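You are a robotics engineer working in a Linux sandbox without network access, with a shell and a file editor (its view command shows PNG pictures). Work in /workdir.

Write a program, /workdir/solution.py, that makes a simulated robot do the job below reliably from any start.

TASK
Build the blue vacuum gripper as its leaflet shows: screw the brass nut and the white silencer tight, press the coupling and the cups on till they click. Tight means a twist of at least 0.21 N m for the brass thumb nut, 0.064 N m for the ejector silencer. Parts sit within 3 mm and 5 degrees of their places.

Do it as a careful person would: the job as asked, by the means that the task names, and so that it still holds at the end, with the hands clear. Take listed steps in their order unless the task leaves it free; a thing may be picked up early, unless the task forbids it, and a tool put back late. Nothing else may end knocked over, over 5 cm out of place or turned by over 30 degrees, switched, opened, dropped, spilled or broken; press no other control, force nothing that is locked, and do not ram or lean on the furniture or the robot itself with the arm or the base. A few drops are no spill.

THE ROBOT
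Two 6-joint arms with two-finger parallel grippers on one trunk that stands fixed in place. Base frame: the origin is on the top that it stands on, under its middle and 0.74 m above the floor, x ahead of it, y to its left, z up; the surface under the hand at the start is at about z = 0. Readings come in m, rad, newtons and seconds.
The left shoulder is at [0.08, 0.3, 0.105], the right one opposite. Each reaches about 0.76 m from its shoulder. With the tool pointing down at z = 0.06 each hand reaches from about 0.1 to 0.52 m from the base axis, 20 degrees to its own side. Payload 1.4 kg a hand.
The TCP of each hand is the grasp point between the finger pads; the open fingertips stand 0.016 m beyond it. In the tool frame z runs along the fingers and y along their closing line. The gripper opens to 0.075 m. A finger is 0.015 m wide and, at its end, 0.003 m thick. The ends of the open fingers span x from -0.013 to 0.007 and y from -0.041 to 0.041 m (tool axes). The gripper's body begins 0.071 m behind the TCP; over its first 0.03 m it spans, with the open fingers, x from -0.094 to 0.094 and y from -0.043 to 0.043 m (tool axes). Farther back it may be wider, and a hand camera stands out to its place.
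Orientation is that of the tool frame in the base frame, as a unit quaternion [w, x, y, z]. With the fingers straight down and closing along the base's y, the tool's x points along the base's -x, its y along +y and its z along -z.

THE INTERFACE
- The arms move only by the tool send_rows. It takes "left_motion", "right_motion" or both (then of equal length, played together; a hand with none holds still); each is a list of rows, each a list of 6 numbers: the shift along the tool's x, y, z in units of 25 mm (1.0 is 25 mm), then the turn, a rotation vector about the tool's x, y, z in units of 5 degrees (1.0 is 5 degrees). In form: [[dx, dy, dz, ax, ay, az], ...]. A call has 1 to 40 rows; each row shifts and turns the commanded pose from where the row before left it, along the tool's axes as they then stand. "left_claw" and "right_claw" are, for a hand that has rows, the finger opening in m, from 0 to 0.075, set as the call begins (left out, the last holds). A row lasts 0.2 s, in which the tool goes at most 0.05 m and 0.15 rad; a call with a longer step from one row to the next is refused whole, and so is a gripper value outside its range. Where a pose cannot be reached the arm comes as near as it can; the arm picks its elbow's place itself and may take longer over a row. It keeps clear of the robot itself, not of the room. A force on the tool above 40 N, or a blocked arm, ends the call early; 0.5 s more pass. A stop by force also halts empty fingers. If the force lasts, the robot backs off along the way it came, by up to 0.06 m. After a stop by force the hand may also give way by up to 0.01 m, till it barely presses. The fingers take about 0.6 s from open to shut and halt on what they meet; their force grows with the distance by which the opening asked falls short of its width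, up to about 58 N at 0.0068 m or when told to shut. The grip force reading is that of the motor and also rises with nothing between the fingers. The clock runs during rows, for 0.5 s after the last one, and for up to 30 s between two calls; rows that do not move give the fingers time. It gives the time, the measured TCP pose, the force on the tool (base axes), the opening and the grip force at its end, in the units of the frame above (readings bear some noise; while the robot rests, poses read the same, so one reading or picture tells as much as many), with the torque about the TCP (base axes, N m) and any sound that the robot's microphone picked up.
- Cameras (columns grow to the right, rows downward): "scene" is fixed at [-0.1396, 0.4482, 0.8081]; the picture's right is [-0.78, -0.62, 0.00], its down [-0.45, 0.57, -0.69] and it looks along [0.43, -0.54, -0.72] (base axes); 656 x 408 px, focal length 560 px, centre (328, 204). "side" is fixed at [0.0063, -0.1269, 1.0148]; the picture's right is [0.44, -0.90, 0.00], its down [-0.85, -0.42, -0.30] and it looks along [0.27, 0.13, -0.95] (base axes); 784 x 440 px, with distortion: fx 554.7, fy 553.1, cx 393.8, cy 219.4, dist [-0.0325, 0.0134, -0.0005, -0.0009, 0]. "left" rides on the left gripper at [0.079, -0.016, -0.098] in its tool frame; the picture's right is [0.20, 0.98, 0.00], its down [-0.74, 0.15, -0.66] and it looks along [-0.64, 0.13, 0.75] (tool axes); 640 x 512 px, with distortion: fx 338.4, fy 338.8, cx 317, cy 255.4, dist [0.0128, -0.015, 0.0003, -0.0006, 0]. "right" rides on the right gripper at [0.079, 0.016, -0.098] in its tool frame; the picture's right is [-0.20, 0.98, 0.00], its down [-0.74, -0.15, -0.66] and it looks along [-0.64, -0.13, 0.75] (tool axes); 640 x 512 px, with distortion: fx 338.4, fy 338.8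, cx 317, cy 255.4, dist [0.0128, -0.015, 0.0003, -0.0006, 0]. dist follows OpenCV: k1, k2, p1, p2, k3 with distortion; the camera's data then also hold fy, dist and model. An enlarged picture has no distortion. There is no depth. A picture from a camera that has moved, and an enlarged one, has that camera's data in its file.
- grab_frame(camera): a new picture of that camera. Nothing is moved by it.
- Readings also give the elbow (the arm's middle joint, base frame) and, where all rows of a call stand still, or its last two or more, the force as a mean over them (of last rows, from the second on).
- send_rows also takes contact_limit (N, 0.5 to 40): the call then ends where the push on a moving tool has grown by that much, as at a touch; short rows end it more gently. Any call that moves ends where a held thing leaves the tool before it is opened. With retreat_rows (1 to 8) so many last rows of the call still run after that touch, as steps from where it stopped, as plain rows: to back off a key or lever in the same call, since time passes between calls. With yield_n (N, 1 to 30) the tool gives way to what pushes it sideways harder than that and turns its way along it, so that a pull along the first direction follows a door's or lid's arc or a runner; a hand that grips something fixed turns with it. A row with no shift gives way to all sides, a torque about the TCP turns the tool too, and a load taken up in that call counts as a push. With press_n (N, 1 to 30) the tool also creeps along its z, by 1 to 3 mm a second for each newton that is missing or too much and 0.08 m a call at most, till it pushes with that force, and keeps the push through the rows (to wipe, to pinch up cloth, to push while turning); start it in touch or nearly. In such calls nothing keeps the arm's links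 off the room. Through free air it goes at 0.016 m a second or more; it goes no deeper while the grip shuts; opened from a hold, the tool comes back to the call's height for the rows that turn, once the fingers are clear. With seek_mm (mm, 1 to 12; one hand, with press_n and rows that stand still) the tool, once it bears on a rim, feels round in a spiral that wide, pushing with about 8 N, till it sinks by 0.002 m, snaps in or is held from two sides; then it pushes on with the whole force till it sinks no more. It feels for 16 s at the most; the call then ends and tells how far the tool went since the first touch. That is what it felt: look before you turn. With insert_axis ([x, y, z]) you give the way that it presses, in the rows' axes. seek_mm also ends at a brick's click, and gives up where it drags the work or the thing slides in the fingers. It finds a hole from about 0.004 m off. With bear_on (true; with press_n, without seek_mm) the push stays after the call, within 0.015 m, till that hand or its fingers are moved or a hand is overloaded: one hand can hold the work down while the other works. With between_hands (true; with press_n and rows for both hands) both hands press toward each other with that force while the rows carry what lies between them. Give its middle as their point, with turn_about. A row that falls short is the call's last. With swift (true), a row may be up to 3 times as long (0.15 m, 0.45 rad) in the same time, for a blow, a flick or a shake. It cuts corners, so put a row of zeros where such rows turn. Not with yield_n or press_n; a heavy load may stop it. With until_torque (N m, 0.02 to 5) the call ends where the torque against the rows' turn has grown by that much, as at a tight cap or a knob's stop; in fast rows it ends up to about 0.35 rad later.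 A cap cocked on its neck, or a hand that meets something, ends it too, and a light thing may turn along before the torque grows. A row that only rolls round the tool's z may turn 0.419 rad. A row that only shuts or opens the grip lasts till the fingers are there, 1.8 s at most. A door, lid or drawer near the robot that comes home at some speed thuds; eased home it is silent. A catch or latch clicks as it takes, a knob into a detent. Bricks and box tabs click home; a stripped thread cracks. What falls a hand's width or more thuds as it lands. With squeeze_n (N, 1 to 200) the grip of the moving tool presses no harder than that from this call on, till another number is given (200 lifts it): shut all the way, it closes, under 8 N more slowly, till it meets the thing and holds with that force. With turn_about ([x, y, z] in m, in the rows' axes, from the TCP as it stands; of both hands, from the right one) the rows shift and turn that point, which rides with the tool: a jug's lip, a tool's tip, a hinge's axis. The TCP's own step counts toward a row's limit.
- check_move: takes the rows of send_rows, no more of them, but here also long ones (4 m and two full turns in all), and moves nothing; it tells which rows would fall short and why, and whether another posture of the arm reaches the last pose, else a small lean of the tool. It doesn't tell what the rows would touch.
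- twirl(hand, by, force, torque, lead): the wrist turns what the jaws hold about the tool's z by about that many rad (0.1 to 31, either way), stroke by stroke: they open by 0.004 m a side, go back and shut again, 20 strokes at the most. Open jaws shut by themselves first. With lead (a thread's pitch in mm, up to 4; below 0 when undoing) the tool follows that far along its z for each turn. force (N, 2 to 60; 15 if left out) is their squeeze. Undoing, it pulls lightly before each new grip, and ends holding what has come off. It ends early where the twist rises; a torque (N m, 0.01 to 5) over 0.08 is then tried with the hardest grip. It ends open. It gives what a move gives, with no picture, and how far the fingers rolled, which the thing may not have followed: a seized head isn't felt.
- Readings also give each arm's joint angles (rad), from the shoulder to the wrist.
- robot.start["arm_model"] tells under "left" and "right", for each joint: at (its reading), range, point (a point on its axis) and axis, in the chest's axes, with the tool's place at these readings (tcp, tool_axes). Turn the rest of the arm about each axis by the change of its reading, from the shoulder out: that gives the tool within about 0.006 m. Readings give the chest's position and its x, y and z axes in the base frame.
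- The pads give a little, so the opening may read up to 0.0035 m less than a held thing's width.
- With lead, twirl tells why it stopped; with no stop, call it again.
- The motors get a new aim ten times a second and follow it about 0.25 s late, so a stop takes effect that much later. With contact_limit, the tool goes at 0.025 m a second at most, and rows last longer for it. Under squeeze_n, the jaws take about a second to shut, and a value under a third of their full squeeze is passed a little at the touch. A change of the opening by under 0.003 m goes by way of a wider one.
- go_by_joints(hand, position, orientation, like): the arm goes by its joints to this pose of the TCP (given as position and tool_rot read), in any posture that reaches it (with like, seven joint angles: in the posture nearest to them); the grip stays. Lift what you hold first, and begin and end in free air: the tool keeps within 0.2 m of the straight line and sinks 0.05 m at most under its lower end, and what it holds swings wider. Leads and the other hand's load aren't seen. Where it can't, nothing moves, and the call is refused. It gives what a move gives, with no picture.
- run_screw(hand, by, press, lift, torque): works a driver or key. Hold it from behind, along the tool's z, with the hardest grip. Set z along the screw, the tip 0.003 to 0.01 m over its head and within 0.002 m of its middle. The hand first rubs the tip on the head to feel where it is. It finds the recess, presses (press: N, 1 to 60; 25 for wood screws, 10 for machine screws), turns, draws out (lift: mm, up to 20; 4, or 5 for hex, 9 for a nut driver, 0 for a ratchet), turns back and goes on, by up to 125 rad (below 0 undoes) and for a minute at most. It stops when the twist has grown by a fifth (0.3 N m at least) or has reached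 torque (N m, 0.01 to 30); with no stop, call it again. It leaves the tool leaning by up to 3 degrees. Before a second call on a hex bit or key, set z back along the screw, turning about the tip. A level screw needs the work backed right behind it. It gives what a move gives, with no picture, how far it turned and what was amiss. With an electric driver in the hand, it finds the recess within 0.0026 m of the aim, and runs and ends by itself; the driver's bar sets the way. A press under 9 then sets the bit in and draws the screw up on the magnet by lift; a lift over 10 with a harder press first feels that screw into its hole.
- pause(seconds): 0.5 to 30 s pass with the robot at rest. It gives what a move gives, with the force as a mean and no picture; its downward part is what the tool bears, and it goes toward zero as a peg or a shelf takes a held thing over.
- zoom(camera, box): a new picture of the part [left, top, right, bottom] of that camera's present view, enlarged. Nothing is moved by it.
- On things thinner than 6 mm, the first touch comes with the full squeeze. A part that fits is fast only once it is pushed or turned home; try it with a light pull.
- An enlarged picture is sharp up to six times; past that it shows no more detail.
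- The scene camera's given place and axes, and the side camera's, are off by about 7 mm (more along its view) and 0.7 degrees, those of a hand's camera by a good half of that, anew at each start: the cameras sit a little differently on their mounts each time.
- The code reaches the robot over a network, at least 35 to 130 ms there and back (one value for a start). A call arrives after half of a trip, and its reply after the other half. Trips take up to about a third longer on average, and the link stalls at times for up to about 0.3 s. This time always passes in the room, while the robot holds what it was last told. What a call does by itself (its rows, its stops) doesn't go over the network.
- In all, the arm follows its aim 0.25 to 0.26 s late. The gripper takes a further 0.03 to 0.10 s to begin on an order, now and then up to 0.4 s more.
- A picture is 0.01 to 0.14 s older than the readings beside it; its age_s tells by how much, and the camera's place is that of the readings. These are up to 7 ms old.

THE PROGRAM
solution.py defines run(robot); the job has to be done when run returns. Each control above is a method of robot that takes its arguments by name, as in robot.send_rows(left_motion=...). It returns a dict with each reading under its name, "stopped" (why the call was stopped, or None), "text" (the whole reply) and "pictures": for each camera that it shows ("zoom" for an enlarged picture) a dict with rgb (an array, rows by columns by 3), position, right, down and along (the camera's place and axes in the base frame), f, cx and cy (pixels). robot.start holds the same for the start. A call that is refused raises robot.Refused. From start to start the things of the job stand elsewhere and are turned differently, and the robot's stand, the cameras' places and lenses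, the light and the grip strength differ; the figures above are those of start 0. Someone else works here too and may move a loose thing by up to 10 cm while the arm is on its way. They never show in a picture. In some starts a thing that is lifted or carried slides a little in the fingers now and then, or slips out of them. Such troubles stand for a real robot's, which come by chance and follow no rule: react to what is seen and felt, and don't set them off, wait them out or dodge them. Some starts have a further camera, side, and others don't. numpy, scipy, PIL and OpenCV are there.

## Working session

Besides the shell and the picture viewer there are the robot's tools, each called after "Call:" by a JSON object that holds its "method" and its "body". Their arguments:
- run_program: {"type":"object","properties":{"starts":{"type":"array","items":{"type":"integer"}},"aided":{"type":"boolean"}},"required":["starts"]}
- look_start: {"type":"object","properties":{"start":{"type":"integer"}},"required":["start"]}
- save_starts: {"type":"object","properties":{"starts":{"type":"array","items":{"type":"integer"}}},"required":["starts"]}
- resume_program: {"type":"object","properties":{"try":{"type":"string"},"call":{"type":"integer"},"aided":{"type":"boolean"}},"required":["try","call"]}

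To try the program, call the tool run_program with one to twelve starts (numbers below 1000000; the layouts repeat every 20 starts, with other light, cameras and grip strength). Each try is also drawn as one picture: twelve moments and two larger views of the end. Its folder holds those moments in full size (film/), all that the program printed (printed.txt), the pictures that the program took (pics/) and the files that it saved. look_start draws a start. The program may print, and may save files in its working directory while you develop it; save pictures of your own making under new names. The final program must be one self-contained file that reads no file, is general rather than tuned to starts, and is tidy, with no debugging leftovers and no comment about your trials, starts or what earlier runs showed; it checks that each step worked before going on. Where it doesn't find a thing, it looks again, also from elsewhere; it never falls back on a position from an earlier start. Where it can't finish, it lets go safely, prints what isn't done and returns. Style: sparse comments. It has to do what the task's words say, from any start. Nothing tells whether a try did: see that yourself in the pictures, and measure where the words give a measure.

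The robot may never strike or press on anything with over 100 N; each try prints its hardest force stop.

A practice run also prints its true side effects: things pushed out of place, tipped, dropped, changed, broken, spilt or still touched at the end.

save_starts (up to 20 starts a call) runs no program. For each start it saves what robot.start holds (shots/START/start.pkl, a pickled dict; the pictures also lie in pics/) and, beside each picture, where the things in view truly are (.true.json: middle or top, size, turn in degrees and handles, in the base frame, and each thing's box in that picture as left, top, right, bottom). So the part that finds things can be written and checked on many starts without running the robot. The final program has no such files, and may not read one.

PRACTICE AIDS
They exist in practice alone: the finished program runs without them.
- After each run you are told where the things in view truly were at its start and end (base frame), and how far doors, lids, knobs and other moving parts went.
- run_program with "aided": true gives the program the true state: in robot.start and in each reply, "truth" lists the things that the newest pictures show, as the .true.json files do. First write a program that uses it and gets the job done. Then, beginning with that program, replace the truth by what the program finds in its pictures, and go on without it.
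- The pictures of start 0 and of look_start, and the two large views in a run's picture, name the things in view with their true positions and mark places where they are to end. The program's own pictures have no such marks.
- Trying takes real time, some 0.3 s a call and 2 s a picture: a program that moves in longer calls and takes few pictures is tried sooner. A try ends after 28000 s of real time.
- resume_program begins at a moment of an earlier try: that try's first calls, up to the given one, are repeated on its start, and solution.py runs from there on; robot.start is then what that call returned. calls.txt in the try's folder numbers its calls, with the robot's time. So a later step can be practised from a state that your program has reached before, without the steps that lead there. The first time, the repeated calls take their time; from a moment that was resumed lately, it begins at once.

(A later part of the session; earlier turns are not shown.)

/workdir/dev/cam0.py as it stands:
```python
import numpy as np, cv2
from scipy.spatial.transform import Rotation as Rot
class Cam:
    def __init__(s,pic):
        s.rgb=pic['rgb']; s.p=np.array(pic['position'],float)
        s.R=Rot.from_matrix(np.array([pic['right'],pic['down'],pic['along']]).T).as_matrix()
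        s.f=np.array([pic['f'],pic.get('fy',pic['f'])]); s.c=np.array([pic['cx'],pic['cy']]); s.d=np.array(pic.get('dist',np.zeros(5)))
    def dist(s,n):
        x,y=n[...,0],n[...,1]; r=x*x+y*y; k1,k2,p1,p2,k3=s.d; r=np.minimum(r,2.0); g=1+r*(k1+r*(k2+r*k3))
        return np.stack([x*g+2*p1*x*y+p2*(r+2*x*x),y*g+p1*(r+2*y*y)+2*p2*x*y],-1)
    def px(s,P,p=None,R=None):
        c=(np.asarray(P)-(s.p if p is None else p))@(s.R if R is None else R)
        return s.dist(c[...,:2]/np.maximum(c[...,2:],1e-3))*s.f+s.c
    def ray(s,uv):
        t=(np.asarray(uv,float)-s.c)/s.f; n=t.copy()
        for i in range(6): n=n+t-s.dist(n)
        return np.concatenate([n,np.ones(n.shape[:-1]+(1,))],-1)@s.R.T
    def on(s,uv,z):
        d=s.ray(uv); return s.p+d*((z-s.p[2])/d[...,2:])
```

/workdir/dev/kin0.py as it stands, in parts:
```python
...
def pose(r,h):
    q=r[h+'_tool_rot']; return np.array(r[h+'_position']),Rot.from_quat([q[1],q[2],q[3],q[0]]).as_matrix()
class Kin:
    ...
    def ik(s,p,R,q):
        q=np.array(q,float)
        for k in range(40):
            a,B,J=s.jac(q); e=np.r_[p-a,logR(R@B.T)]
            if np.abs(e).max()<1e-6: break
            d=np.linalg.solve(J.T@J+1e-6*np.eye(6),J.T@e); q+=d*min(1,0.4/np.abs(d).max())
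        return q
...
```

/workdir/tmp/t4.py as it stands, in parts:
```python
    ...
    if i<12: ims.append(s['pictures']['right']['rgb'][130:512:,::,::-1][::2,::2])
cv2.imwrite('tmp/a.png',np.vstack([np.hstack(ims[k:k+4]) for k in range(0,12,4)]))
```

Call:
{"method": "run_program", "body": {"starts": [0,1,2,4]}}

```text
start 0: the program ran to its end; ended at 95 s after 122 calls; force stops 0; side effects: none; picture: runs/006_start0/film.png
truly, at the start (base frame, m): cup stem middle [0.329, 0.22, 0.024], turned -32.0 degrees; cup stem middle [0.233, 0.092, 0.024], turned 35.0 degrees; cup stem middle [0.248, 0.187, 0.024], turned -68.0 degrees; cup stem middle [0.238, 0.01, 0.024], turned 177.0 degrees; clamp plate middle [0.411, -0.278, 0.005], turned -31.0 degrees; brass thumb nut middle [0.128, 0.021, 0.008], turned 23.0 degrees; ejector silencer middle [0.252, -0.095, 0.015], turned -82.0 degrees; hose coupling middle [0.294, -0.238, 0.012], turned 178.0 degrees; suction cup middle [0.437, -0.023, 0.012], turned 27.0 degrees; suction cup middle [0.463, -0.087, 0.012], turned 170.0 degrees; suction cup middle [0.154, -0.104, 0.012], turned 117.0 degrees; suction cup middle [0.466, -0.143, 0.012], turned -65.0 degrees; blue pump head middle [0.36, 0.32, 0.013], turned -90.0 degrees; inlet filter middle [0.465, 0.33, 0.02], turned -90.0 degrees; valve plate middle [0.36, 0.408, 0.005], turned -90.0 degrees; pump diaphragm middle [0.468, 0.405, 0.007], turned -90.0 degrees
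truly, at the end (base frame, m): cup stem middle [0.329, 0.22, 0.024], turned -32.0 degrees; cup stem middle [0.233, 0.092, 0.024], turned 35.0 degrees; cup stem middle [0.248, 0.187, 0.024], turned -68.0 degrees; cup stem middle [0.238, 0.01, 0.024], turned 177.0 degrees; clamp plate middle [0.411, -0.278, 0.005], turned -31.0 degrees; brass thumb nut middle [0.128, 0.021, 0.008], turned 23.0 degrees; ejector silencer middle [0.252, -0.095, 0.015], turned -82.0 degrees; hose coupling middle [0.294, -0.238, 0.012], turned 178.0 degrees; suction cup middle [0.437, -0.023, 0.012], turned 27.0 degrees; suction cup middle [0.463, -0.087, 0.012], turned 170.0 degrees; suction cup middle [0.154, -0.104, 0.012], turned 117.0 degrees; suction cup middle [0.466, -0.143, 0.012], turned -65.0 degrees; gripper body middle [0.34, -0.055, 0.035], turned -90.0 degrees; blue pump head middle [0.36, 0.32, 0.013], turned -90.0 degrees; inlet filter middle [0.465, 0.33, 0.02], turned -90.0 degrees; valve plate middle [0.36, 0.408, 0.005], turned -90.0 degrees

start 1: the program ran to its end; ended at 94 s after 122 calls; force stops 0; side effects: none; picture: runs/006_start1/film.png
truly, at the start (base frame, m): cup stem middle [0.205, -0.112, 0.024], turned 174.0 degrees; cup stem middle [0.436, -0.037, 0.024], turned -81.0 degrees; cup stem middle [0.208, -0.061, 0.024], turned 56.0 degrees; cup stem middle [0.257, -0.055, 0.024], turned 90.0 degrees; clamp plate middle [0.379, -0.27, 0.005], turned 1.0 degrees; brass thumb nut middle [0.339, -0.192, 0.008], turned -87.0 degrees; ejector silencer middle [0.127, 0.049, 0.015], turned 127.0 degrees; hose coupling middle [0.449, 0.016, 0.012], turned -44.0 degrees; suction cup middle [0.199, 0.045, 0.012], turned -56.0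 degrees; suction cup middle [0.315, 0.243, 0.012], turned 94.0 degrees; suction cup middle [0.346, -0.342, 0.012], turned -74.0 degrees; suction cup middle [0.307, 0.076, 0.012], turned -100.0 degrees; blue pump head middle [0.36, 0.32, 0.013], turned -90.0 degrees; inlet filter middle [0.465, 0.33, 0.02], turned -90.0 degrees; valve plate middle [0.36, 0.408, 0.005], turned -90.0 degrees; pump diaphragm middle [0.468, 0.405, 0.007], turned -90.0 degrees
truly, at the end (base frame, m): cup stem middle [0.205, -0.112, 0.024], turned 174.0 degrees; cup stem middle [0.436, -0.037, 0.024], turned -81.0 degrees; cup stem middle [0.208, -0.061, 0.024], turned 56.0 degrees; cup stem middle [0.257, -0.055, 0.024], turned 90.0 degrees; clamp plate middle [0.379, -0.27, 0.005], turned 1.0 degrees; brass thumb nut middle [0.339, -0.192, 0.008], turned -87.0 degrees; ejector silencer middle [0.127, 0.049, 0.015], turned 127.0 degrees; hose coupling middle [0.449, 0.016, 0.012], turned -44.0 degrees; suction cup middle [0.199, 0.045, 0.012], turned -56.0 degrees; suction cup middle [0.315, 0.243, 0.012], turned 94.0 degrees; suction cup middle [0.346, -0.342, 0.012], turned -74.0 degrees; suction cup middle [0.307, 0.076, 0.012], turned -100.0 degrees; gripper body middle [0.34, -0.055, 0.035], turned -90.0 degrees; blue pump head middle [0.36, 0.32, 0.013], turned -90.0 degrees; inlet filter middle [0.465, 0.33, 0.02], turned -90.0 degrees; valve plate middle [0.36, 0.408, 0.005], turned -90.0 degrees

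start 2: the program ran to its end; ended at 104 s after 122 calls; force stops 0; side effects: none; picture: runs/006_start2/film.png
truly, at the start (base frame, m): cup stem middle [0.255, 0.024, 0.024], turned 11.0 degrees; cup stem middle [0.419, -0.21, 0.024], turned 85.0 degrees; cup stem middle [0.165, 0.063, 0.024], turned -93.0 degrees; cup stem middle [0.228, 0.067, 0.024], turned -43.0 degrees; clamp plate middle [0.344, -0.261, 0.005], turned 72.0 degrees; brass thumb nut middle [0.147, -0.196, 0.008], turned 41.0 degrees; ejector silencer middle [0.125, -0.014, 0.015], turned 90.0 degrees; hose coupling middle [0.472, -0.247, 0.012], turned -95.0 degrees; suction cup middle [0.298, 0.178, 0.012], turned 39.0 degrees; suction cup middle [0.454, -0.12, 0.012], turned -171.0 degrees; suction cup middle [0.235, -0.077, 0.012], turned -151.0 degrees; suction cup middle [0.54, -0.258, 0.012], turned -173.0 degrees; blue pump head middle [0.36, 0.32, 0.013], turned -90.0 degrees; inlet filter middle [0.465, 0.33, 0.02], turned -90.0 degrees; valve plate middle [0.36, 0.408, 0.005], turned -90.0 degrees; pump diaphragm middle [0.468, 0.405, 0.007], turned -90.0 degrees
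truly, at the end (base frame, m): cup stem middle [0.255, 0.024, 0.024], turned 11.0 degrees; cup stem middle [0.419, -0.21, 0.024], turned 85.0 degrees; cup stem middle [0.165, 0.063, 0.024], turned -93.0 degrees; cup stem middle [0.228, 0.067, 0.024], turned -43.0 degrees; clamp plate middle [0.344, -0.261, 0.005], turned 72.0 degrees; brass thumb nut middle [0.147, -0.196, 0.008], turned 41.0 degrees; ejector silencer middle [0.125, -0.014, 0.015], turned 90.0 degrees; hose coupling middle [0.472, -0.247, 0.012], turned -95.0 degrees; suction cup middle [0.298, 0.178, 0.012], turned 39.0 degrees; suction cup middle [0.454, -0.12, 0.012], turned -171.0 degrees; suction cup middle [0.235, -0.077, 0.012], turned -151.0 degrees; suction cup middle [0.54, -0.258, 0.012], turned -173.0 degrees; gripper body middle [0.34, -0.055, 0.035], turned -90.0 degrees; blue pump head middle [0.36, 0.32, 0.013], turned -90.0 degrees; inlet filter middle [0.465, 0.33, 0.02], turned -90.0 degrees; valve plate middle [0.36, 0.408, 0.005], turned -90.0 degrees

start 4: the program ran to its end; ended at 98 s after 122 calls; force stops 0; side effects: none; picture: runs/006_start4/film.png
truly, at the start (base frame, m): cup stem middle [0.463, 0.123, 0.024], turned 160.0 degrees; cup stem middle [0.27, 0.088, 0.024], turned 68.0 degrees; cup stem middle [0.18, -0.216, 0.024], turned -136.0 degrees; cup stem middle [0.48, -0.063, 0.024], turned -135.0 degrees; clamp plate middle [0.332, -0.426, 0.005], turned -45.0 degrees; brass thumb nut middle [0.16, -0.133, 0.008], turned 108.0 degrees; ejector silencer middle [0.312, -0.022, 0.015], turned 55.0 degrees; hose coupling middle [0.441, -0.038, 0.012], turned 92.0 degrees; suction cup middle [0.222, -0.154, 0.012], turned -169.0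 degrees; suction cup middle [0.437, -0.305, 0.012], turned -57.0 degrees; suction cup middle [0.454, -0.21, 0.012], turned -137.0 degrees; suction cup middle [0.186, -0.025, 0.012], turned -95.0 degrees; valve plate middle [0.36, 0.308, 0.005], turned -90.0 degrees; inlet filter middle [0.465, 0.23, 0.02], turned -90.0 degrees; pump diaphragm middle [0.468, 0.305, 0.007], turned -90.0 degrees; blue pump head middle [0.36, 0.22, 0.013], turned -90.0 degrees
truly, at the end (base frame, m): cup stem middle [0.463, 0.123, 0.024], turned 160.0 degrees; cup stem middle [0.27, 0.088, 0.024], turned 68.0 degrees; cup stem middle [0.18, -0.216, 0.024], turned -136.0 degrees; cup stem middle [0.48, -0.063, 0.024], turned -135.0 degrees; clamp plate middle [0.332, -0.426, 0.005], turned -45.0 degrees; brass thumb nut middle [0.16, -0.133, 0.008], turned 108.0 degrees; ejector silencer middle [0.312, -0.022, 0.015], turned 55.0 degrees; hose coupling middle [0.441, -0.038, 0.012], turned 92.0 degrees; suction cup middle [0.222, -0.154, 0.012], turned -169.0 degrees; suction cup middle [0.437, -0.305, 0.012], turned -57.0 degrees; suction cup middle [0.454, -0.21, 0.012], turned -137.0 degrees; suction cup middle [0.186, -0.025, 0.012], turned -95.0 degrees; valve plate middle [0.36, 0.308, 0.005], turned -90.0 degrees; inlet filter middle [0.465, 0.23, 0.02], turned -90.0 degrees; pump diaphragm middle [0.468, 0.305, 0.007], turned -90.0 degrees; gripper body middle [0.34, -0.155, 0.035], turned -90.0 degrees
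```

```bash
cd /workdir; python3 -c "import matplotlib; print(matplotlib.__version__)"; cat > tmp/t5.py <<'E'
import sys; sys.path.insert(0,'dev')
from fit0 import *
import glob
def plot(series,w=760,h=190,lim=None):
    im=np.full((h,w,3),255,np.uint8); lo=min(s.min() for s,c in series); hi=max(s.max() for s,c in series)
    for s,c in series:
        P=np.c_[np.linspace(5,w-5,len(s)),(hi-s)/(hi-lo)*(h-20)+10].astype(np.int32); cv2.polylines(im,[P],0,c,1,16)
        for p in P: cv2.circle(im,tuple(map(int,p)),1,c,-1)
    cv2.putText(im,'%.1f..%.1f'%(lo,hi),(w//2,14),0,.45,(0,0,0)); return im
cols=[]
for st in (0,1):
    D=pickle.load(open(glob.glob(f'runs/006_start{st}/data.pkl')[0],'rb')); k=Kin(pickle.load(open(f'shots/{st}/start.pkl','rb')),'right')
    C=np.array([d[0] for d in D]); Q=np.array([k.ik(*pose(d[1],'right'),d[0]) for d in D])
    cols.append(np.vstack([plot([((C[:,j]-C[0,j])*1e3,(255,0,0)),((Q[:,j]-C[0,j])*1e3,(0,0,255))]) for j in range(6)]))
cv2.imwrite('tmp/a.png',np.hstack(cols))
E
python3 tmp/t5.py
```

```text
Traceback (most recent call last):
  File "<string>", line 1, in <module>
    import matplotlib; print(matplotlib.__version__)
    ^^^^^^^^^^^^^^^^^
ModuleNotFoundError: No module named 'matplotlib'
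```

View /workdir/tmp/a.png

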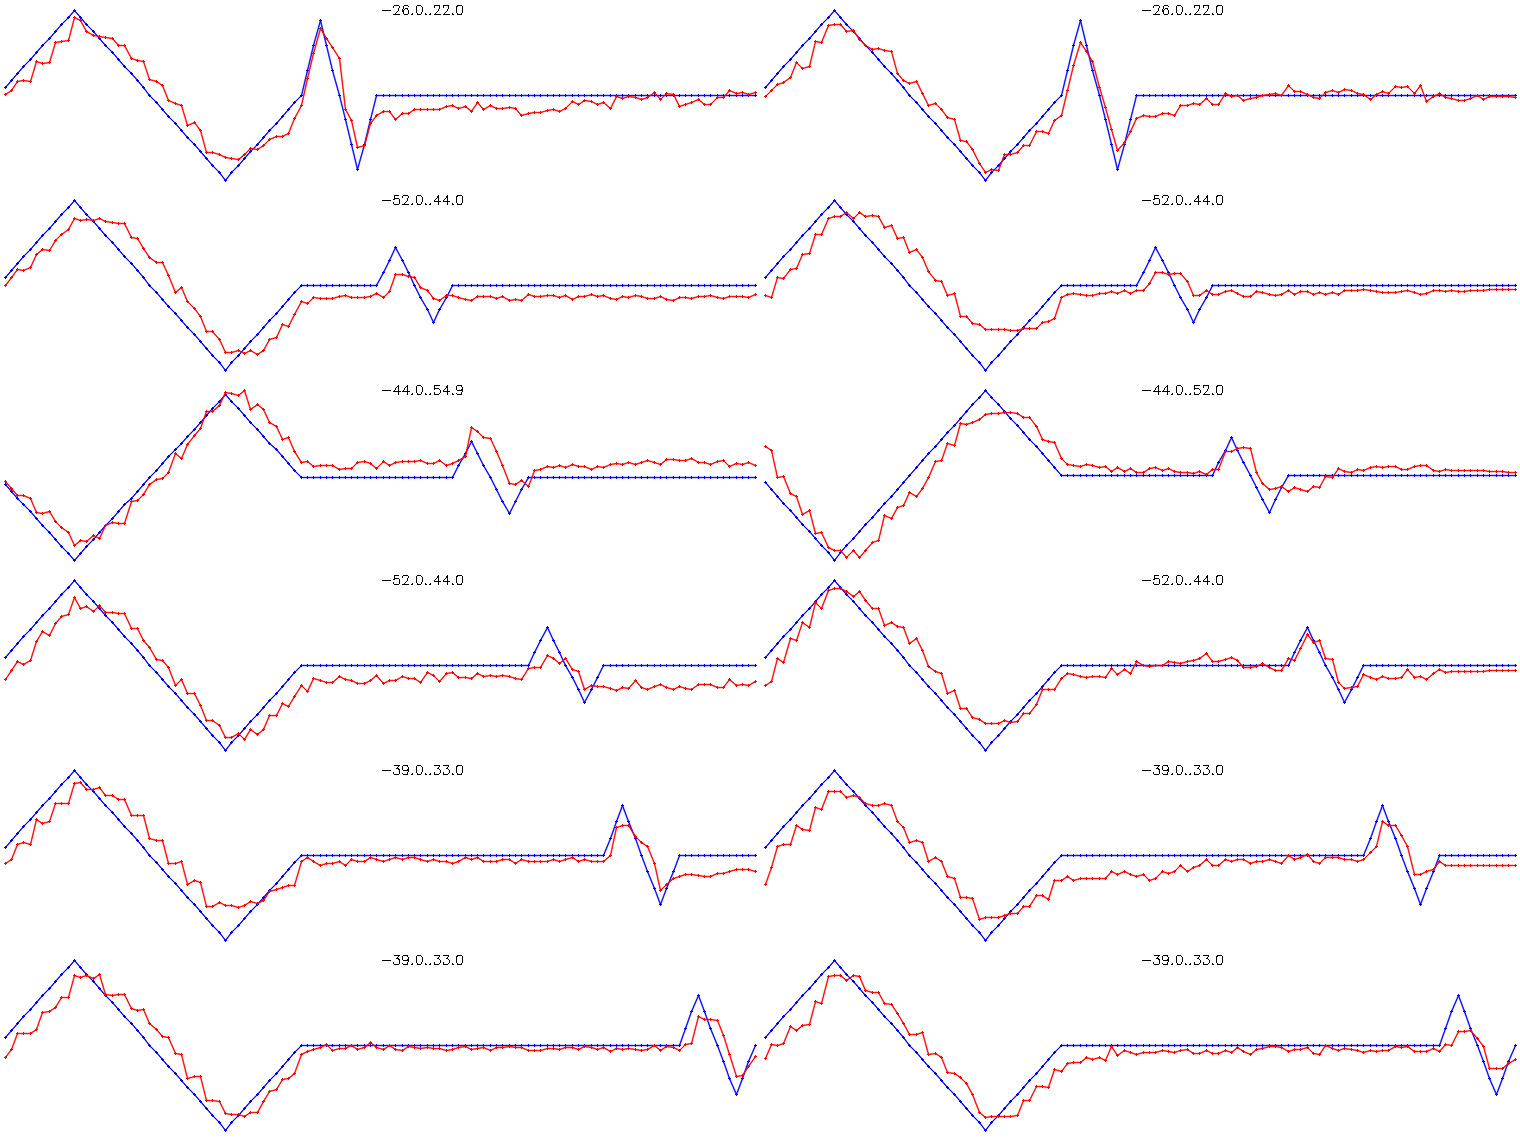

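```bash
cd /workdir; cat > tmp/t6.py <<'E'
import sys; sys.path.insert(0,'dev')
from fit0 import *
import json
np.set_printoptions(precision=2,suppress=True,linewidth=200)
# colour statistics
def ft(rgb):
    l=np.log(rgb.astype(np.float32)+8); return np.stack([l.mean(-1),l[...,0]-l[...,1],l[...,2]-l[...,1]],-1)
for i in range(20):
    s=pickle.load(open(f'shots/{i}/start.pkl','rb')); o=[]
    for h in ('left','right','scene'):
        f=ft(cv2.GaussianBlur(s['pictures'][h]['rgb'],(0,0),1)).reshape(-1,3)
        m=(f[:,1]<-.2)&(f[:,2]<.1)&(f[:,2]>-.5)&(f[:,0]>3.9); o+=[np.median(f[m],0),f[m].std(0)[1:],'%.2f'%m.mean()]
    if i<10: print(i,*o)
D=pickle.load(open('runs/005_start0/data.pkl','rb'))
for n,i,pts in (('stem',0,[(185,160),(185,90),(140,135),(175,235)]),('sil',2,[(170,205),(170,130),(170,85)]),('cup',4,[(175,220),(175,100),(175,78)]),('nut',6,[(185,220),(185,120),(185,90)]),('coup',8,[(190,215),(185,120),(188,148)]),('plate',10,[(240,60),(180,200)]),('body',16,[(60,100),(340,60)]),('finger',10,[(60,280)]),('tape',10,[(15,210)]),('mat',10,[(50,50),(140,140)])):
    f=ft(cv2.GaussianBlur(D[i]['zoom']['rgb'],(0,0),2)); print(n,*[f[int(y/.6),int(x/.6)] for x,y in pts])
E
python3 tmp/t6.py
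```

```text
0 [ 4.68 -0.39 -0.1 ] [0.03 0.02] 0.38 [ 4.74 -0.43 -0.08] [0.03 0.02] 0.47 [ 4.67 -0.42 -0.08] [0.05 0.02] 0.37
1 [ 4.76 -0.33 -0.15] [0.02 0.02] 0.37 [ 4.83 -0.4  -0.15] [0.03 0.02] 0.48 [ 4.82 -0.4  -0.15] [0.04 0.03] 0.32
2 [ 4.58 -0.31 -0.15] [0.02 0.02] 0.38 [ 4.74 -0.35 -0.15] [0.03 0.01] 0.46 [ 4.78 -0.35 -0.13] [0.03 0.02] 0.35
3 [ 4.8  -0.37 -0.16] [0.03 0.02] 0.41 [ 4.82 -0.49 -0.11] [0.06 0.03] 0.31 [ 4.79 -0.39 -0.17] [0.04 0.02] 0.33
4 [ 4.78 -0.37 -0.12] [0.04 0.02] 0.35 [ 4.77 -0.32 -0.17] [0.02 0.02] 0.43 [ 4.9  -0.36 -0.13] [0.03 0.02] 0.27
5 [ 4.39 -0.4  -0.13] [0.03 0.02] 0.38 [ 4.61 -0.35 -0.16] [0.02 0.01] 0.47 [ 4.68 -0.41 -0.12] [0.04 0.03] 0.31
6 [ 4.68 -0.37 -0.14] [0.03 0.02] 0.41 [ 4.63 -0.39 -0.13] [0.02 0.01] 0.50 [ 4.69 -0.42 -0.12] [0.04 0.03] 0.32
7 [ 4.71 -0.36 -0.16] [0.03 0.02] 0.40 [ 5.03 -0.39 -0.15] [0.03 0.03] 0.39 [ 4.97 -0.39 -0.13] [0.04 0.03] 0.29
8 [ 4.61 -0.35 -0.12] [0.03 0.02] 0.39 [ 4.74 -0.36 -0.12] [0.02 0.01] 0.47 [ 4.64 -0.39 -0.11] [0.04 0.03] 0.33
9 [ 4.62 -0.36 -0.16] [0.03 0.02] 0.36 [ 4.68 -0.37 -0.18] [0.03 0.02] 0.46 [ 4.77 -0.41 -0.15] [0.05 0.03] 0.19
stem [ 4.   -0.19 -1.04] [ 3.85  0.18 -1.19] [ 3.84  0.18 -0.96] [ 4.08  0.19 -0.98]
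sil [ 5.13 -0.06 -0.01] [ 4.87 -0.14 -0.04] [ 3.48 -0.42 -0.05]
cup [ 4.45  0.62 -0.41] [ 4.23  0.78 -0.58] [ 3.68  0.53 -0.62]
nut [ 4.74  0.16 -0.91] [ 3.74  0.18 -1.03] [ 3.85 -0.22 -0.74]
coup [ 4.53 -0.83  0.46] [ 3.38 -0.46 -0.06] [ 3.8  -1.17  0.38]
plate [ 5.43 -0.06  0.06] [ 4.78 -0.07 -0.01]
body [ 4.34 -0.78  0.62] [ 4.64 -0.78  0.62]
finger [ 3.61 -0.14 -0.03]
tape [ 4.77  0.1  -1.07]
mat [ 4.75 -0.42 -0.08] [ 4.39 -0.11 -0.02]
```

```bash
cd /workdir; cat > dev/p1_geom.py <<'E'
"""Builds the four-cup vacuum gripper: stems, clamp plate, nut, coupling, silencer, cups."""
from dataclasses import dataclass

import cv2
import numpy as np
from scipy.spatial import ConvexHull
from scipy.spatial.transform import Rotation

MM = 1e-3
DEG = np.pi / 180
UP = np.array([0.0, 0.0, 1.0])


class Trouble(Exception):
    """A step did not work and may be tried again."""


# ---------------------------------------------------------------- frames

def rot(vector):
    angle = np.sqrt(np.dot(vector, vector))
    if angle < 1e-12:
        return np.eye(3)
    x, y, z = np.asarray(vector) / angle
    k = np.array([[0, -z, y], [z, 0, -x], [-y, x, 0]])
    return np.eye(3) + np.sin(angle) * k + (1 - np.cos(angle)) * k @ k


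def rotvec(matrix):
    return Rotation.from_matrix(matrix[:3, :3]).as_rotvec()


def frame(position=(0, 0, 0), turn=np.eye(3)):
    pose = np.eye(4)
    pose[:3, :3], pose[:3, 3] = turn, position
    return pose


def inverse(pose):
    return frame(-pose[:3, 3] @ pose[:3, :3], pose[:3, :3].T)


def apply(pose, points):
    return np.asarray(points) @ pose[:3, :3].T + pose[:3, 3]


def nudged(pose, step):
    """The pose shifted by step[:3] and turned about its origin by step[3:], in base axes."""
    return frame(pose[:3, 3] + step[:3], rot(step[3:]) @ pose[:3, :3])


def shifted(pose, shift):
    return frame(pose[:3, 3] + shift, pose[:3, :3])


def difference(pose, origin):
    return np.r_[pose[:3, 3] - origin[:3, 3], rotvec(pose[:3, :3] @ origin[:3, :3].T)]


def unit(vector):
    return vector / np.maximum(np.linalg.norm(vector, axis=-1, keepdims=True), 1e-12)


def swing(a, b):
    """The shortest turn that takes direction a to direction b."""
    axis = np.cross(a, b)
    return rot(unit(axis) * np.arctan2(np.linalg.norm(axis), np.dot(a, b)))


def lean(pose):
    return np.arccos(np.clip(pose[2, 2], -1, 1))


def heading(pose):
    return np.arctan2(pose[1, 0], pose[0, 0])


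def flat_distance(a, b):
    return np.linalg.norm(a[:2, 3] - b[:2, 3])


def hand_turn(yaw, tilt=0.0):
    """Fingers down, the camera looking along yaw; a positive tilt points the fingers that way too."""
    return rot(UP * yaw) @ rot([0, -tilt, 0]) @ np.diag([-1.0, 1.0, -1.0])


# ---------------------------------------------------------------- shapes

def line_edge(a, b, spacing=3 * MM):
    a, b = np.asarray(a, float), np.asarray(b, float)
    count = max(2, int(np.linalg.norm(b - a) / spacing))
    share = (np.arange(count)[:, None] + 0.5) / count
    return np.c_[a + share * (b - a), np.tile(unit(b - a), (count, 1))]


def circle_edge(centre, radius, count=0):
    count = count or int(np.clip(radius / MM * 4, 12, 48))
    a = np.arange(count) * 2 * np.pi / count
    return np.c_[centre + radius * np.c_[np.cos(a), np.sin(a), 0 * a], -np.sin(a), np.cos(a), 0 * a]


class Block:
    """A convex solid. Its edges are rows of point and tangent."""

    def __init__(self, corners, edges=None, colour=None):
        self.corners = np.array(corners, float)
        self.planes = np.unique(ConvexHull(self.corners).equations.round(9), axis=0)
        self.centre = self.corners.mean(0)
        self.reach = np.linalg.norm(self.corners - self.centre, axis=1).max()
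        self.lines = edges
        self.pieces = [(self.corners, colour)]

    def gap(self, points):
        return (points @ self.planes[:, :3].T + self.planes[:, 3]).max(-1)

    def contains(self, points):
        return self.gap(points) < -0.2 * MM

    def edges(self, eye):
        return self.lines


def box(x, y, z, holes=(), colour=None):
    """A box from ranges in mm, with the outline of its top and of the holes (x, y, radius) in it."""
    ring = np.array([(x[0], y[0], z[1]), (x[1], y[0], z[1]), (x[1], y[1], z[1]), (x[0], y[1], z[1])]) * MM
    edges = [line_edge(ring[i - 1], ring[i]) for i in range(4)]
    edges += [circle_edge(np.array([a, b, z[1]]) * MM, r * MM) for a, b, r in holes]
    return Block(np.r_[ring, ring - UP * (z[1] - z[0]) * MM], np.vstack(edges), colour)


class Lathe:
    """A solid of revolution: its profile is (radius, height) in mm, from the foot up."""

    def __init__(self, profile, rims=(), marks=(), colours=((np.inf, None),)):
        self.radii, self.heights = np.array(profile, float).T * MM
        self.radius, self.height = self.radii.max(), self.heights[-1]
        self.centre = UP * self.height / 2
        self.reach = np.hypot(self.radius, self.height / 2)
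        rings = [(self.radii[i], self.heights[i]) for i in rims] + [(r * MM, z * MM) for r, z in marks]
        self.rings = [circle_edge(UP * z, r) for r, z in rings]
        self.pieces = []
        for i in np.flatnonzero(np.diff(self.heights) > 0):
            ends = [circle_edge(UP * self.heights[k], self.radii[k], 20)[:, :3] for k in (i, i + 1)]
            colour = next(name for top, name in colours if self.heights[i] < top * MM - 1e-6)
            self.pieces.append((np.vstack(ends), colour))
        self.corners = np.vstack([points for points, _ in self.pieces])

    def gap(self, points):
        out = np.hypot(points[..., 0], points[..., 1]) - self.radius
        over = np.abs(points[..., 2] - self.height / 2) - self.height / 2
        return np.hypot(np.maximum(out, 0), np.maximum(over, 0)) + np.minimum(np.maximum(out, over), 0)

    def contains(self, points):
        z = points[..., 2]
        inside = np.hypot(points[..., 0], points[..., 1]) < np.interp(z, self.heights, self.radii) - 0.1 * MM
        return inside & (z > self.heights[0] + 0.1 * MM) & (z < self.height - 0.1 * MM)

    def edges(self, eye):
        found = list(self.rings)
        for i in np.flatnonzero(np.diff(self.heights) > 1.9 * MM):
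            (r0, r1), (z0, z1) = self.radii[i:i + 2], self.heights[i:i + 2]
            cosine = (r0 + (r1 - r0) / (z1 - z0) * (eye[2] - z0)) / max(np.hypot(*eye[:2]), 1e-6)
            if abs(cosine) < 0.95:
                for angle in np.arctan2(eye[1], eye[0]) + np.arccos(cosine) * np.array([1, -1]):
                    out = np.array([np.cos(angle), np.sin(angle), 0])
                    found.append(line_edge(out * r0 + UP * z0, out * r1 + UP * z1, MM))
        return np.vstack(found)


@dataclass(eq=False)
class Thing:
    name: str
    shape: object
    pose: np.ndarray
    score: float = 0.0

    @property
    def middle(self):
        return apply(self.pose, self.shape.centre)

    def at(self, pose):
        return Thing(self.name, self.shape, pose, self.score)


SOCKETS = [(x, y) for x in (17, -17) for y in (45, -45)]
PORT_Y = 86
BODY_TOP = 45 * MM

PARTS = {
    'stem': Lathe([(4, 0), (5, 1), (5, 10), (9, 10), (9, 16), (6, 16), (6, 35), (4.8, 39), (3.5, 39), (3.5, 45.7),
                   (2.3, 47)], rims=(1, 3, 4, 7), marks=[(1.5, 47)], colours=[(99, 'brass')]),
    'plate': box((-28, 28), (-58, 58), (3, 9), [(x, y, 6.5) for x, y in SOCKETS] + [(0, 0, 4.5)], 'pale'),
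    'nut': Lathe([(8, 0), (8, 3), (14.7, 3), (14.7, 15)], rims=(2, 3), marks=[(4.4, 15)], colours=[(99, 'brass')]),
    'coupling': Lathe([(8.3, 0), (8.3, 20), (7.3, 20), (7.3, 23.3), (6.6, 24)], rims=(0, 1, 2, 3),
                      marks=[(2.9, 24)], colours=[(20, 'dark'), (99, 'blue')]),
    'silencer': Lathe([(8.8, 0), (8.8, 10), (8.5, 10), (8.5, 27), (7.3, 29)], rims=(0, 2, 4),
                      colours=[(10, 'dark'), (99, 'pale')]),
    'cup': Lathe([(9, 0), (9, 10), (12.5, 14), (12.5, 15), (9, 19), (13, 23), (13, 24)], rims=(0, 2, 5, 6),
                 colours=[(99, 'orange')]),
}

# The bench, in the frame of the middle of the body's top.
BODY = box((-33, 33), (-100, 100), (-20, 0), [(x, y, 5.4) for x, y in SOCKETS], 'blue')
STUD = Lathe([(3.9, 0), (3.9, 23.5), (3, 25)], rims=(2,))
NIPPLE = Lathe([(9.5, 0), (9.5, 3), (4, 3), (4, 11.5), (2.7, 13)], marks=[(1.9, 13)])
PORT = Lathe([(9.5, 0), (9.5, 3), (3.9, 3), (3.9, 9), (3, 11)], rims=(4,))
E
cat > dev/p2_vision.py <<'E'


# ---------------------------------------------------------------- seeing

class View:
    """A picture with the pose of its camera."""

    def __init__(self, picture, pose=None):
        axes = np.array([picture['right'], picture['down'], picture['along']]).T
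        self.pose = frame(picture['position'], rot(rotvec(axes))) if pose is None else pose
        self.focal = np.array([picture['f'], picture.get('fy', picture['f'])])
        self.centre = np.array([picture['cx'], picture['cy']])
        self.dist = np.array(picture.get('dist', np.zeros(5)))
        self.size = np.array(picture['rgb'].shape[1::-1])
        smooth = cv2.GaussianBlur(picture['rgb'].astype(np.float32), (0, 0), 0.7)
        red, green, blue = np.moveaxis(np.log(smooth + 8), -1, 0)
        self.tones = np.dstack([(red + green + blue) / 3, red - green, blue - green])
        self.signal = np.sqrt(smooth + 8)

    @property
    def eye(self):
        return self.pose[:3, 3]

    def bend(self, n):
        k1, k2, p1, p2, k3 = self.dist
        x, y = n[..., 0], n[..., 1]
        r = np.minimum(x * x + y * y, 2.0)
        gain = 1 + r * (k1 + r * (k2 + r * k3))
        return np.stack([x * gain + 2 * p1 * x * y + p2 * (r + 2 * x * x),
                         y * gain + 2 * p2 * x * y + p1 * (r + 2 * y * y)], -1)

    def depth(self, points):
        return (points - self.eye) @ self.pose[:3, 2]

    def pixel(self, points):
        local = (points - self.eye) @ self.pose[:3, :3]
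        return self.bend(np.clip(local[..., :2] / np.maximum(local[..., 2:], 5 * MM), -9, 9)) * self.focal + self.centre

    def ray(self, pixels):
        target = (np.asarray(pixels, float) - self.centre) / self.focal
        n = target
        for _ in range(4):
            n = n + target - self.bend(n)
        return np.concatenate([n, np.ones_like(n[..., :1])], -1) @ self.pose[:3, :3].T

    def on_level(self, pixels, height):
        ray = self.ray(pixels)
        return self.eye + ray * (height - self.eye[2]) / np.minimum(ray[..., 2:], -1e-3)

    def shows(self, pixels, border=3):
        return ((pixels > border) & (pixels < self.size - 1 - border)).all(-1)

    def scale(self, point):
        """Pixels to the metre at that point."""
        return self.focal[0] / max(self.depth(point), 0.02)

    def colours(self):
        light, red, blue = np.moveaxis(cv2.GaussianBlur(self.tones, (0, 0), 0.6), -1, 0)
        mat = (red < -0.22) & (red > -0.65) & (blue < 0.05) & (blue > -0.35)
        level = 4.6
        if (mat & (light > 4)).mean() > 0.05:
            level, mat_red, mat_blue = np.median(self.tones[mat & (light > 4)], axis=0)
            red, blue = red - mat_red - 0.38, blue - mat_blue - 0.13
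        warm = red + 0.5 * blue
        dark = light < level - 0.8
        return {'brass': (blue < -0.42) & (warm < 0),
                'orange': (red > 0.3) & (warm >= 0),
                'blue': (blue > 0.17) & (red < -0.4),
                'pale': (np.abs(red + 0.03) < 0.17) & (np.abs(blue) < 0.2) & (light > level - 0.6),
                'dark': dark,
                'mat': (np.abs(red + 0.38) < 0.15) & (np.abs(blue + 0.13) < 0.17) & ~dark}

    def draw(self, canvas, points, value=1, corner=(0, 0)):
        if (self.depth(points) > 0).any():
            hull = cv2.convexHull(((self.pixel(points) - corner) * 8).round().astype(np.int32))
            cv2.fillConvexPoly(canvas, hull, value, shift=3)

    def cover(self, things, margin=0):
        canvas = np.zeros(self.size[::-1], np.uint8)
        for thing in things:
            for points, _ in thing.shape.pieces:
                self.draw(canvas, in_front(self, apply(thing.pose, points)))
        return cv2.dilate(canvas, np.ones((2 * margin + 1,) * 2, np.uint8)) > 0


def in_front(view, points, near=0.02):
    """The corners of a convex solid, cut off where it reaches behind the camera."""
    depth = view.depth(points) - near
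    front, back = points[depth > 0], points[depth <= 0]
    share = (depth[depth > 0][:, None] / (depth[depth > 0][:, None] - depth[depth <= 0]))[..., None]
    return np.r_[front, (front[:, None] + share * (back - front[:, None])).reshape(-1, 3)]


def sample(image, pixels):
    pixels = pixels.astype(np.float32)
    return cv2.remap(image, pixels[..., 0], pixels[..., 1], cv2.INTER_LINEAR, borderMode=cv2.BORDER_REPLICATE)


def hidden(points, eye, things, margin=0.0):
    """Which points lie behind one of the things, seen from the eye."""
    covered = np.zeros(len(points), bool)
    way = unit(eye - points)
    for thing in things:
        along = ((thing.middle - points) * way).sum(1)
        miss = np.linalg.norm(points + along[:, None] * way - thing.middle, axis=1)
        reach = thing.shape.reach + margin
        near = np.flatnonzero(~covered & (miss < reach) & (along > -reach))
        if len(near):
            first = np.maximum(along[near] - reach, 0.4 * MM + 2 * margin)
            last = np.minimum(along[near] + reach, np.linalg.norm(eye - points[near], axis=1))
            steps = first[:, None] + (last - first)[:, None] * np.linspace(0, 1, 60)
            local = apply(inverse(thing.pose), points[near, None] + steps[..., None] * way[near, None])
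            inside = thing.shape.gap(local) < margin if margin else thing.shape.contains(local)
            covered[near] = inside.any(1)
    return covered


def outline(view, things, others):
    """The visible edges of the things: points, their pixels and the normals in the picture."""
    points, ahead = [], []
    for thing in things:
        edges = thing.shape.edges(apply(inverse(thing.pose), view.eye))
        points.append(apply(thing.pose, edges[:, :3]))
        ahead.append(apply(thing.pose, edges[:, :3] + 0.1 * MM * edges[:, 3:]))
    points, ahead = np.vstack(points), np.vstack(ahead)
    pixels = view.pixel(points)
    keep = view.shows(pixels) & (view.depth(points) > 0.03)
    keep[keep] = ~hidden(points[keep], view.eye, things)
    keep[keep] = ~hidden(points[keep], view.eye, others, 0.8 * MM)
    tangents = unit(view.pixel(ahead[keep]) - pixels[keep])
    return points[keep], pixels[keep], tangents[:, ::-1] * [-1, 1]


def best_shift(view, pixels, normals, reach):
    """The shift in the picture, up to reach pixels, that lays an outline on the most edges."""
    step = max(1.0, reach / 14)
    signal = cv2.GaussianBlur(view.signal, (0, 0), 0.6 * step)
    grid = np.arange(-reach, reach + 0.1, step)
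    shifts = np.stack(np.meshgrid(grid, grid), -1).reshape(-1, 2)
    spots = pixels + shifts[:, None]
    change = np.linalg.norm(sample(signal, spots + normals * step) - sample(signal, spots - normals * step), axis=-1)
    score = (change / (change + 1.0)).mean(1)
    return shifts[np.argmax(score * (1 - 0.1 * (shifts ** 2).sum(1) / reach ** 2))]


def find_edges(view, pixels, normals, reach):
    """For each point, the offset along its normal of the likeliest edge, and that edge's strength."""
    offsets = np.arange(-int(reach) - 2, int(reach) + 2.1, 0.5)
    spots = pixels[:, None] + normals[:, None] * offsets[:, None]
    side = normals[:, None, ::-1] * [-1, 1]
    profile = sum(sample(view.signal, spots + k * side) for k in (-1.5, 0, 1.5)) / 3
    change = np.linalg.norm(profile[:, 4:] - profile[:, :-4], axis=-1)
    left, mid, right = change[:, :-2], change[:, 1:-1], change[:, 2:]
    offsets = offsets[3:-3]
    worth = np.sqrt(mid) * ((mid >= left) & (mid > right)) * np.exp(-0.7 * (offsets / reach) ** 2)
    k = np.argmax(worth, axis=1)
    a, b, c = (values[np.arange(len(k)), k] for values in (left, mid, right))
    between = np.clip(0.25 * (a - c) / np.minimum(a - 2 * b + c, -1e-6), -0.25, 0.25)
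    return offsets[k] + between, b * (worth.max(1) > 0)


@dataclass
class Fit:
    pose: np.ndarray
    support: float
    count: int
    information: np.ndarray


def fit_pose(views, things, others=(), search=4 * MM, spread=(4 * MM, 4 * DEG), first=1.5 * MM):
    """Lays the edges of rigidly joined things on the pictures and gives the pose of the first."""
    start = pose = things[0].pose
    members = [(thing, inverse(start) @ thing.pose) for thing in things]
    prior = np.diag(1 / np.repeat(spread, 3) ** 2) if len(spread) == 2 else np.diag(1 / np.square(spread))

    def outlines():
        placed = [thing.at(pose @ offset) for thing, offset in members]
        return [(view, *outline(view, placed, others)) for view in views]

    view, points, pixels, normals = outlines()[0]
    if search and len(points) > 8:
        middle = points.mean(0)
        shift = best_shift(view, pixels, normals, search * view.scale(middle)) / view.scale(middle)
        start = pose = shifted(pose, view.pose[:3, :2] @ shift)
    support, count, information = 0.0, 0, np.zeros((6, 6))
    for reach in first * np.array([1, 0.6, 0.35, 0.2, 0.2]):
        matches = []
        for view, points, pixels, normals in outlines():
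            if len(points):
                span = max(reach * view.scale(points.mean(0)), 1.5)
                offsets, strength = find_edges(view, pixels, normals, span)
                matches.append((view, apply(inverse(pose), points), pixels + normals * offsets[:, None], normals,
                                np.clip(strength / 0.4 - 0.4, 0, 1), np.full(len(points), max(span / 3, 0.5))))
        if sum(len(match[1]) for match in matches) < 12:
            return Fit(pose, 0.0, 0, information)
        trust, width = (np.concatenate([match[k] for match in matches]) for k in (4, 5))

        def errors(at):
            return np.concatenate([((v.pixel(apply(at, local)) - seen) * n).sum(1) for v, local, seen, n, *_ in matches])

        slope = np.array([errors(nudged(pose, step)) - errors(pose) for step in np.eye(6) * 1e-6]).T / 1e-6
        for _ in range(4):
            error = errors(pose)
            weight = trust / (1 + (error / width) ** 2) ** 2 / (3 * width) ** 2
            information = slope.T @ (weight[:, None] * slope)
            pull = slope.T @ (weight * error) + prior @ difference(pose, start)
            pose = nudged(pose, -np.linalg.solve(information + prior, pull))
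        good = (trust > 0.3) & (np.abs(errors(pose)) < 1.5 * width)
        support, count = good.mean(), int(good.sum())
    return Fit(pose, support, count, information)
E
cat > dev/dbg.py <<'E'
def overlay(view_pic, view, things, others=(), gamma=0.7, col=(0,0,255), im=None):
    if im is None: im=(255*(view_pic['rgb'][:,:,::-1]/255.)**gamma).astype(np.uint8).copy()
    for p in outline(view,things,others)[1]: cv2.circle(im,tuple((p*8).round().astype(int).tolist()),8,col,-1,16,3)
    return im
def sheet(ims,n,path,w=384):
    ims=[cv2.resize(im,(w,int(w*0.8)),interpolation=cv2.INTER_AREA) for im in ims]
    while len(ims)%n: ims.append(0*ims[0])
    cv2.imwrite(path,np.vstack([np.hstack(ims[k:k+n]) for k in range(0,len(ims),n)]))
E
cat > tmp/t7.py <<'E'
import pickle,time
for f in ('p1_geom','p2_vision','dbg'): exec(open(f'dev/{f}.py').read())
np.set_printoptions(precision=2,suppress=True,linewidth=200)
D=pickle.load(open('runs/005_start0/data.pkl','rb')); ims=[]
for d in D[:12]:
    v=View(d['zoom'],frame(d['p'],d['R'])); X=np.array(d['X']);X[2]=0
    th=Thing(d['name'],PARTS[d['name']],frame(X,rot(UP*59*DEG))); t0=time.time()
    f=fit_pose([v],[th],search=7*MM,spread=(4*MM,2*DEG))
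    print(d['name'],(f.pose[:3,3]-X)*1e3,f.pose[:2,2]/DEG,'%.2f'%f.support,f.count,'%.2fs'%(time.time()-t0))
    ims.append(overlay(d['zoom'],v,[th.at(f.pose)]))
sheet(ims,4,'tmp/a.png')
E
python3 tmp/t7.py
```

```text
stem [ 1.16 -0.85  3.4 ] [-0.83 -1.  ] 0.80 115 0.10s
stem [ 1.43 -0.62  2.48] [ 0.08 -0.49] 0.74 112 0.11s
silencer [ 2.45 -2.29  1.98] [-1.27 -0.56] 0.89 109 0.11s
silencer [ 1.94 -1.15  0.21] [0.73 0.36] 0.90 112 0.15s
cup [ 1.74 -2.91  2.01] [-0.25 -0.18] 0.98 110 0.08s
cup [ 2.95 -2.53 -0.12] [ 0.19 -0.39] 0.99 137 0.09s
nut [ 1.23 -0.31  1.32] [ 0.22 -0.11] 0.50 56 0.11s
nut [ 0.91 -0.37  2.1 ] [ 0.85 -0.03] 0.51 58 0.10s
coupling [ 0.27 -1.58  3.41] [-0.75  0.79] 0.85 120 0.09s
coupling [ 0.17 -0.5   0.63] [-0.36  0.15] 0.76 104 0.10s
plate [1.17 0.38 1.55] [0.09 0.78] 0.96 224 0.10s
plate [ 1.75  2.31 -0.39] [0.06 0.24] 0.85 199 0.10s
```

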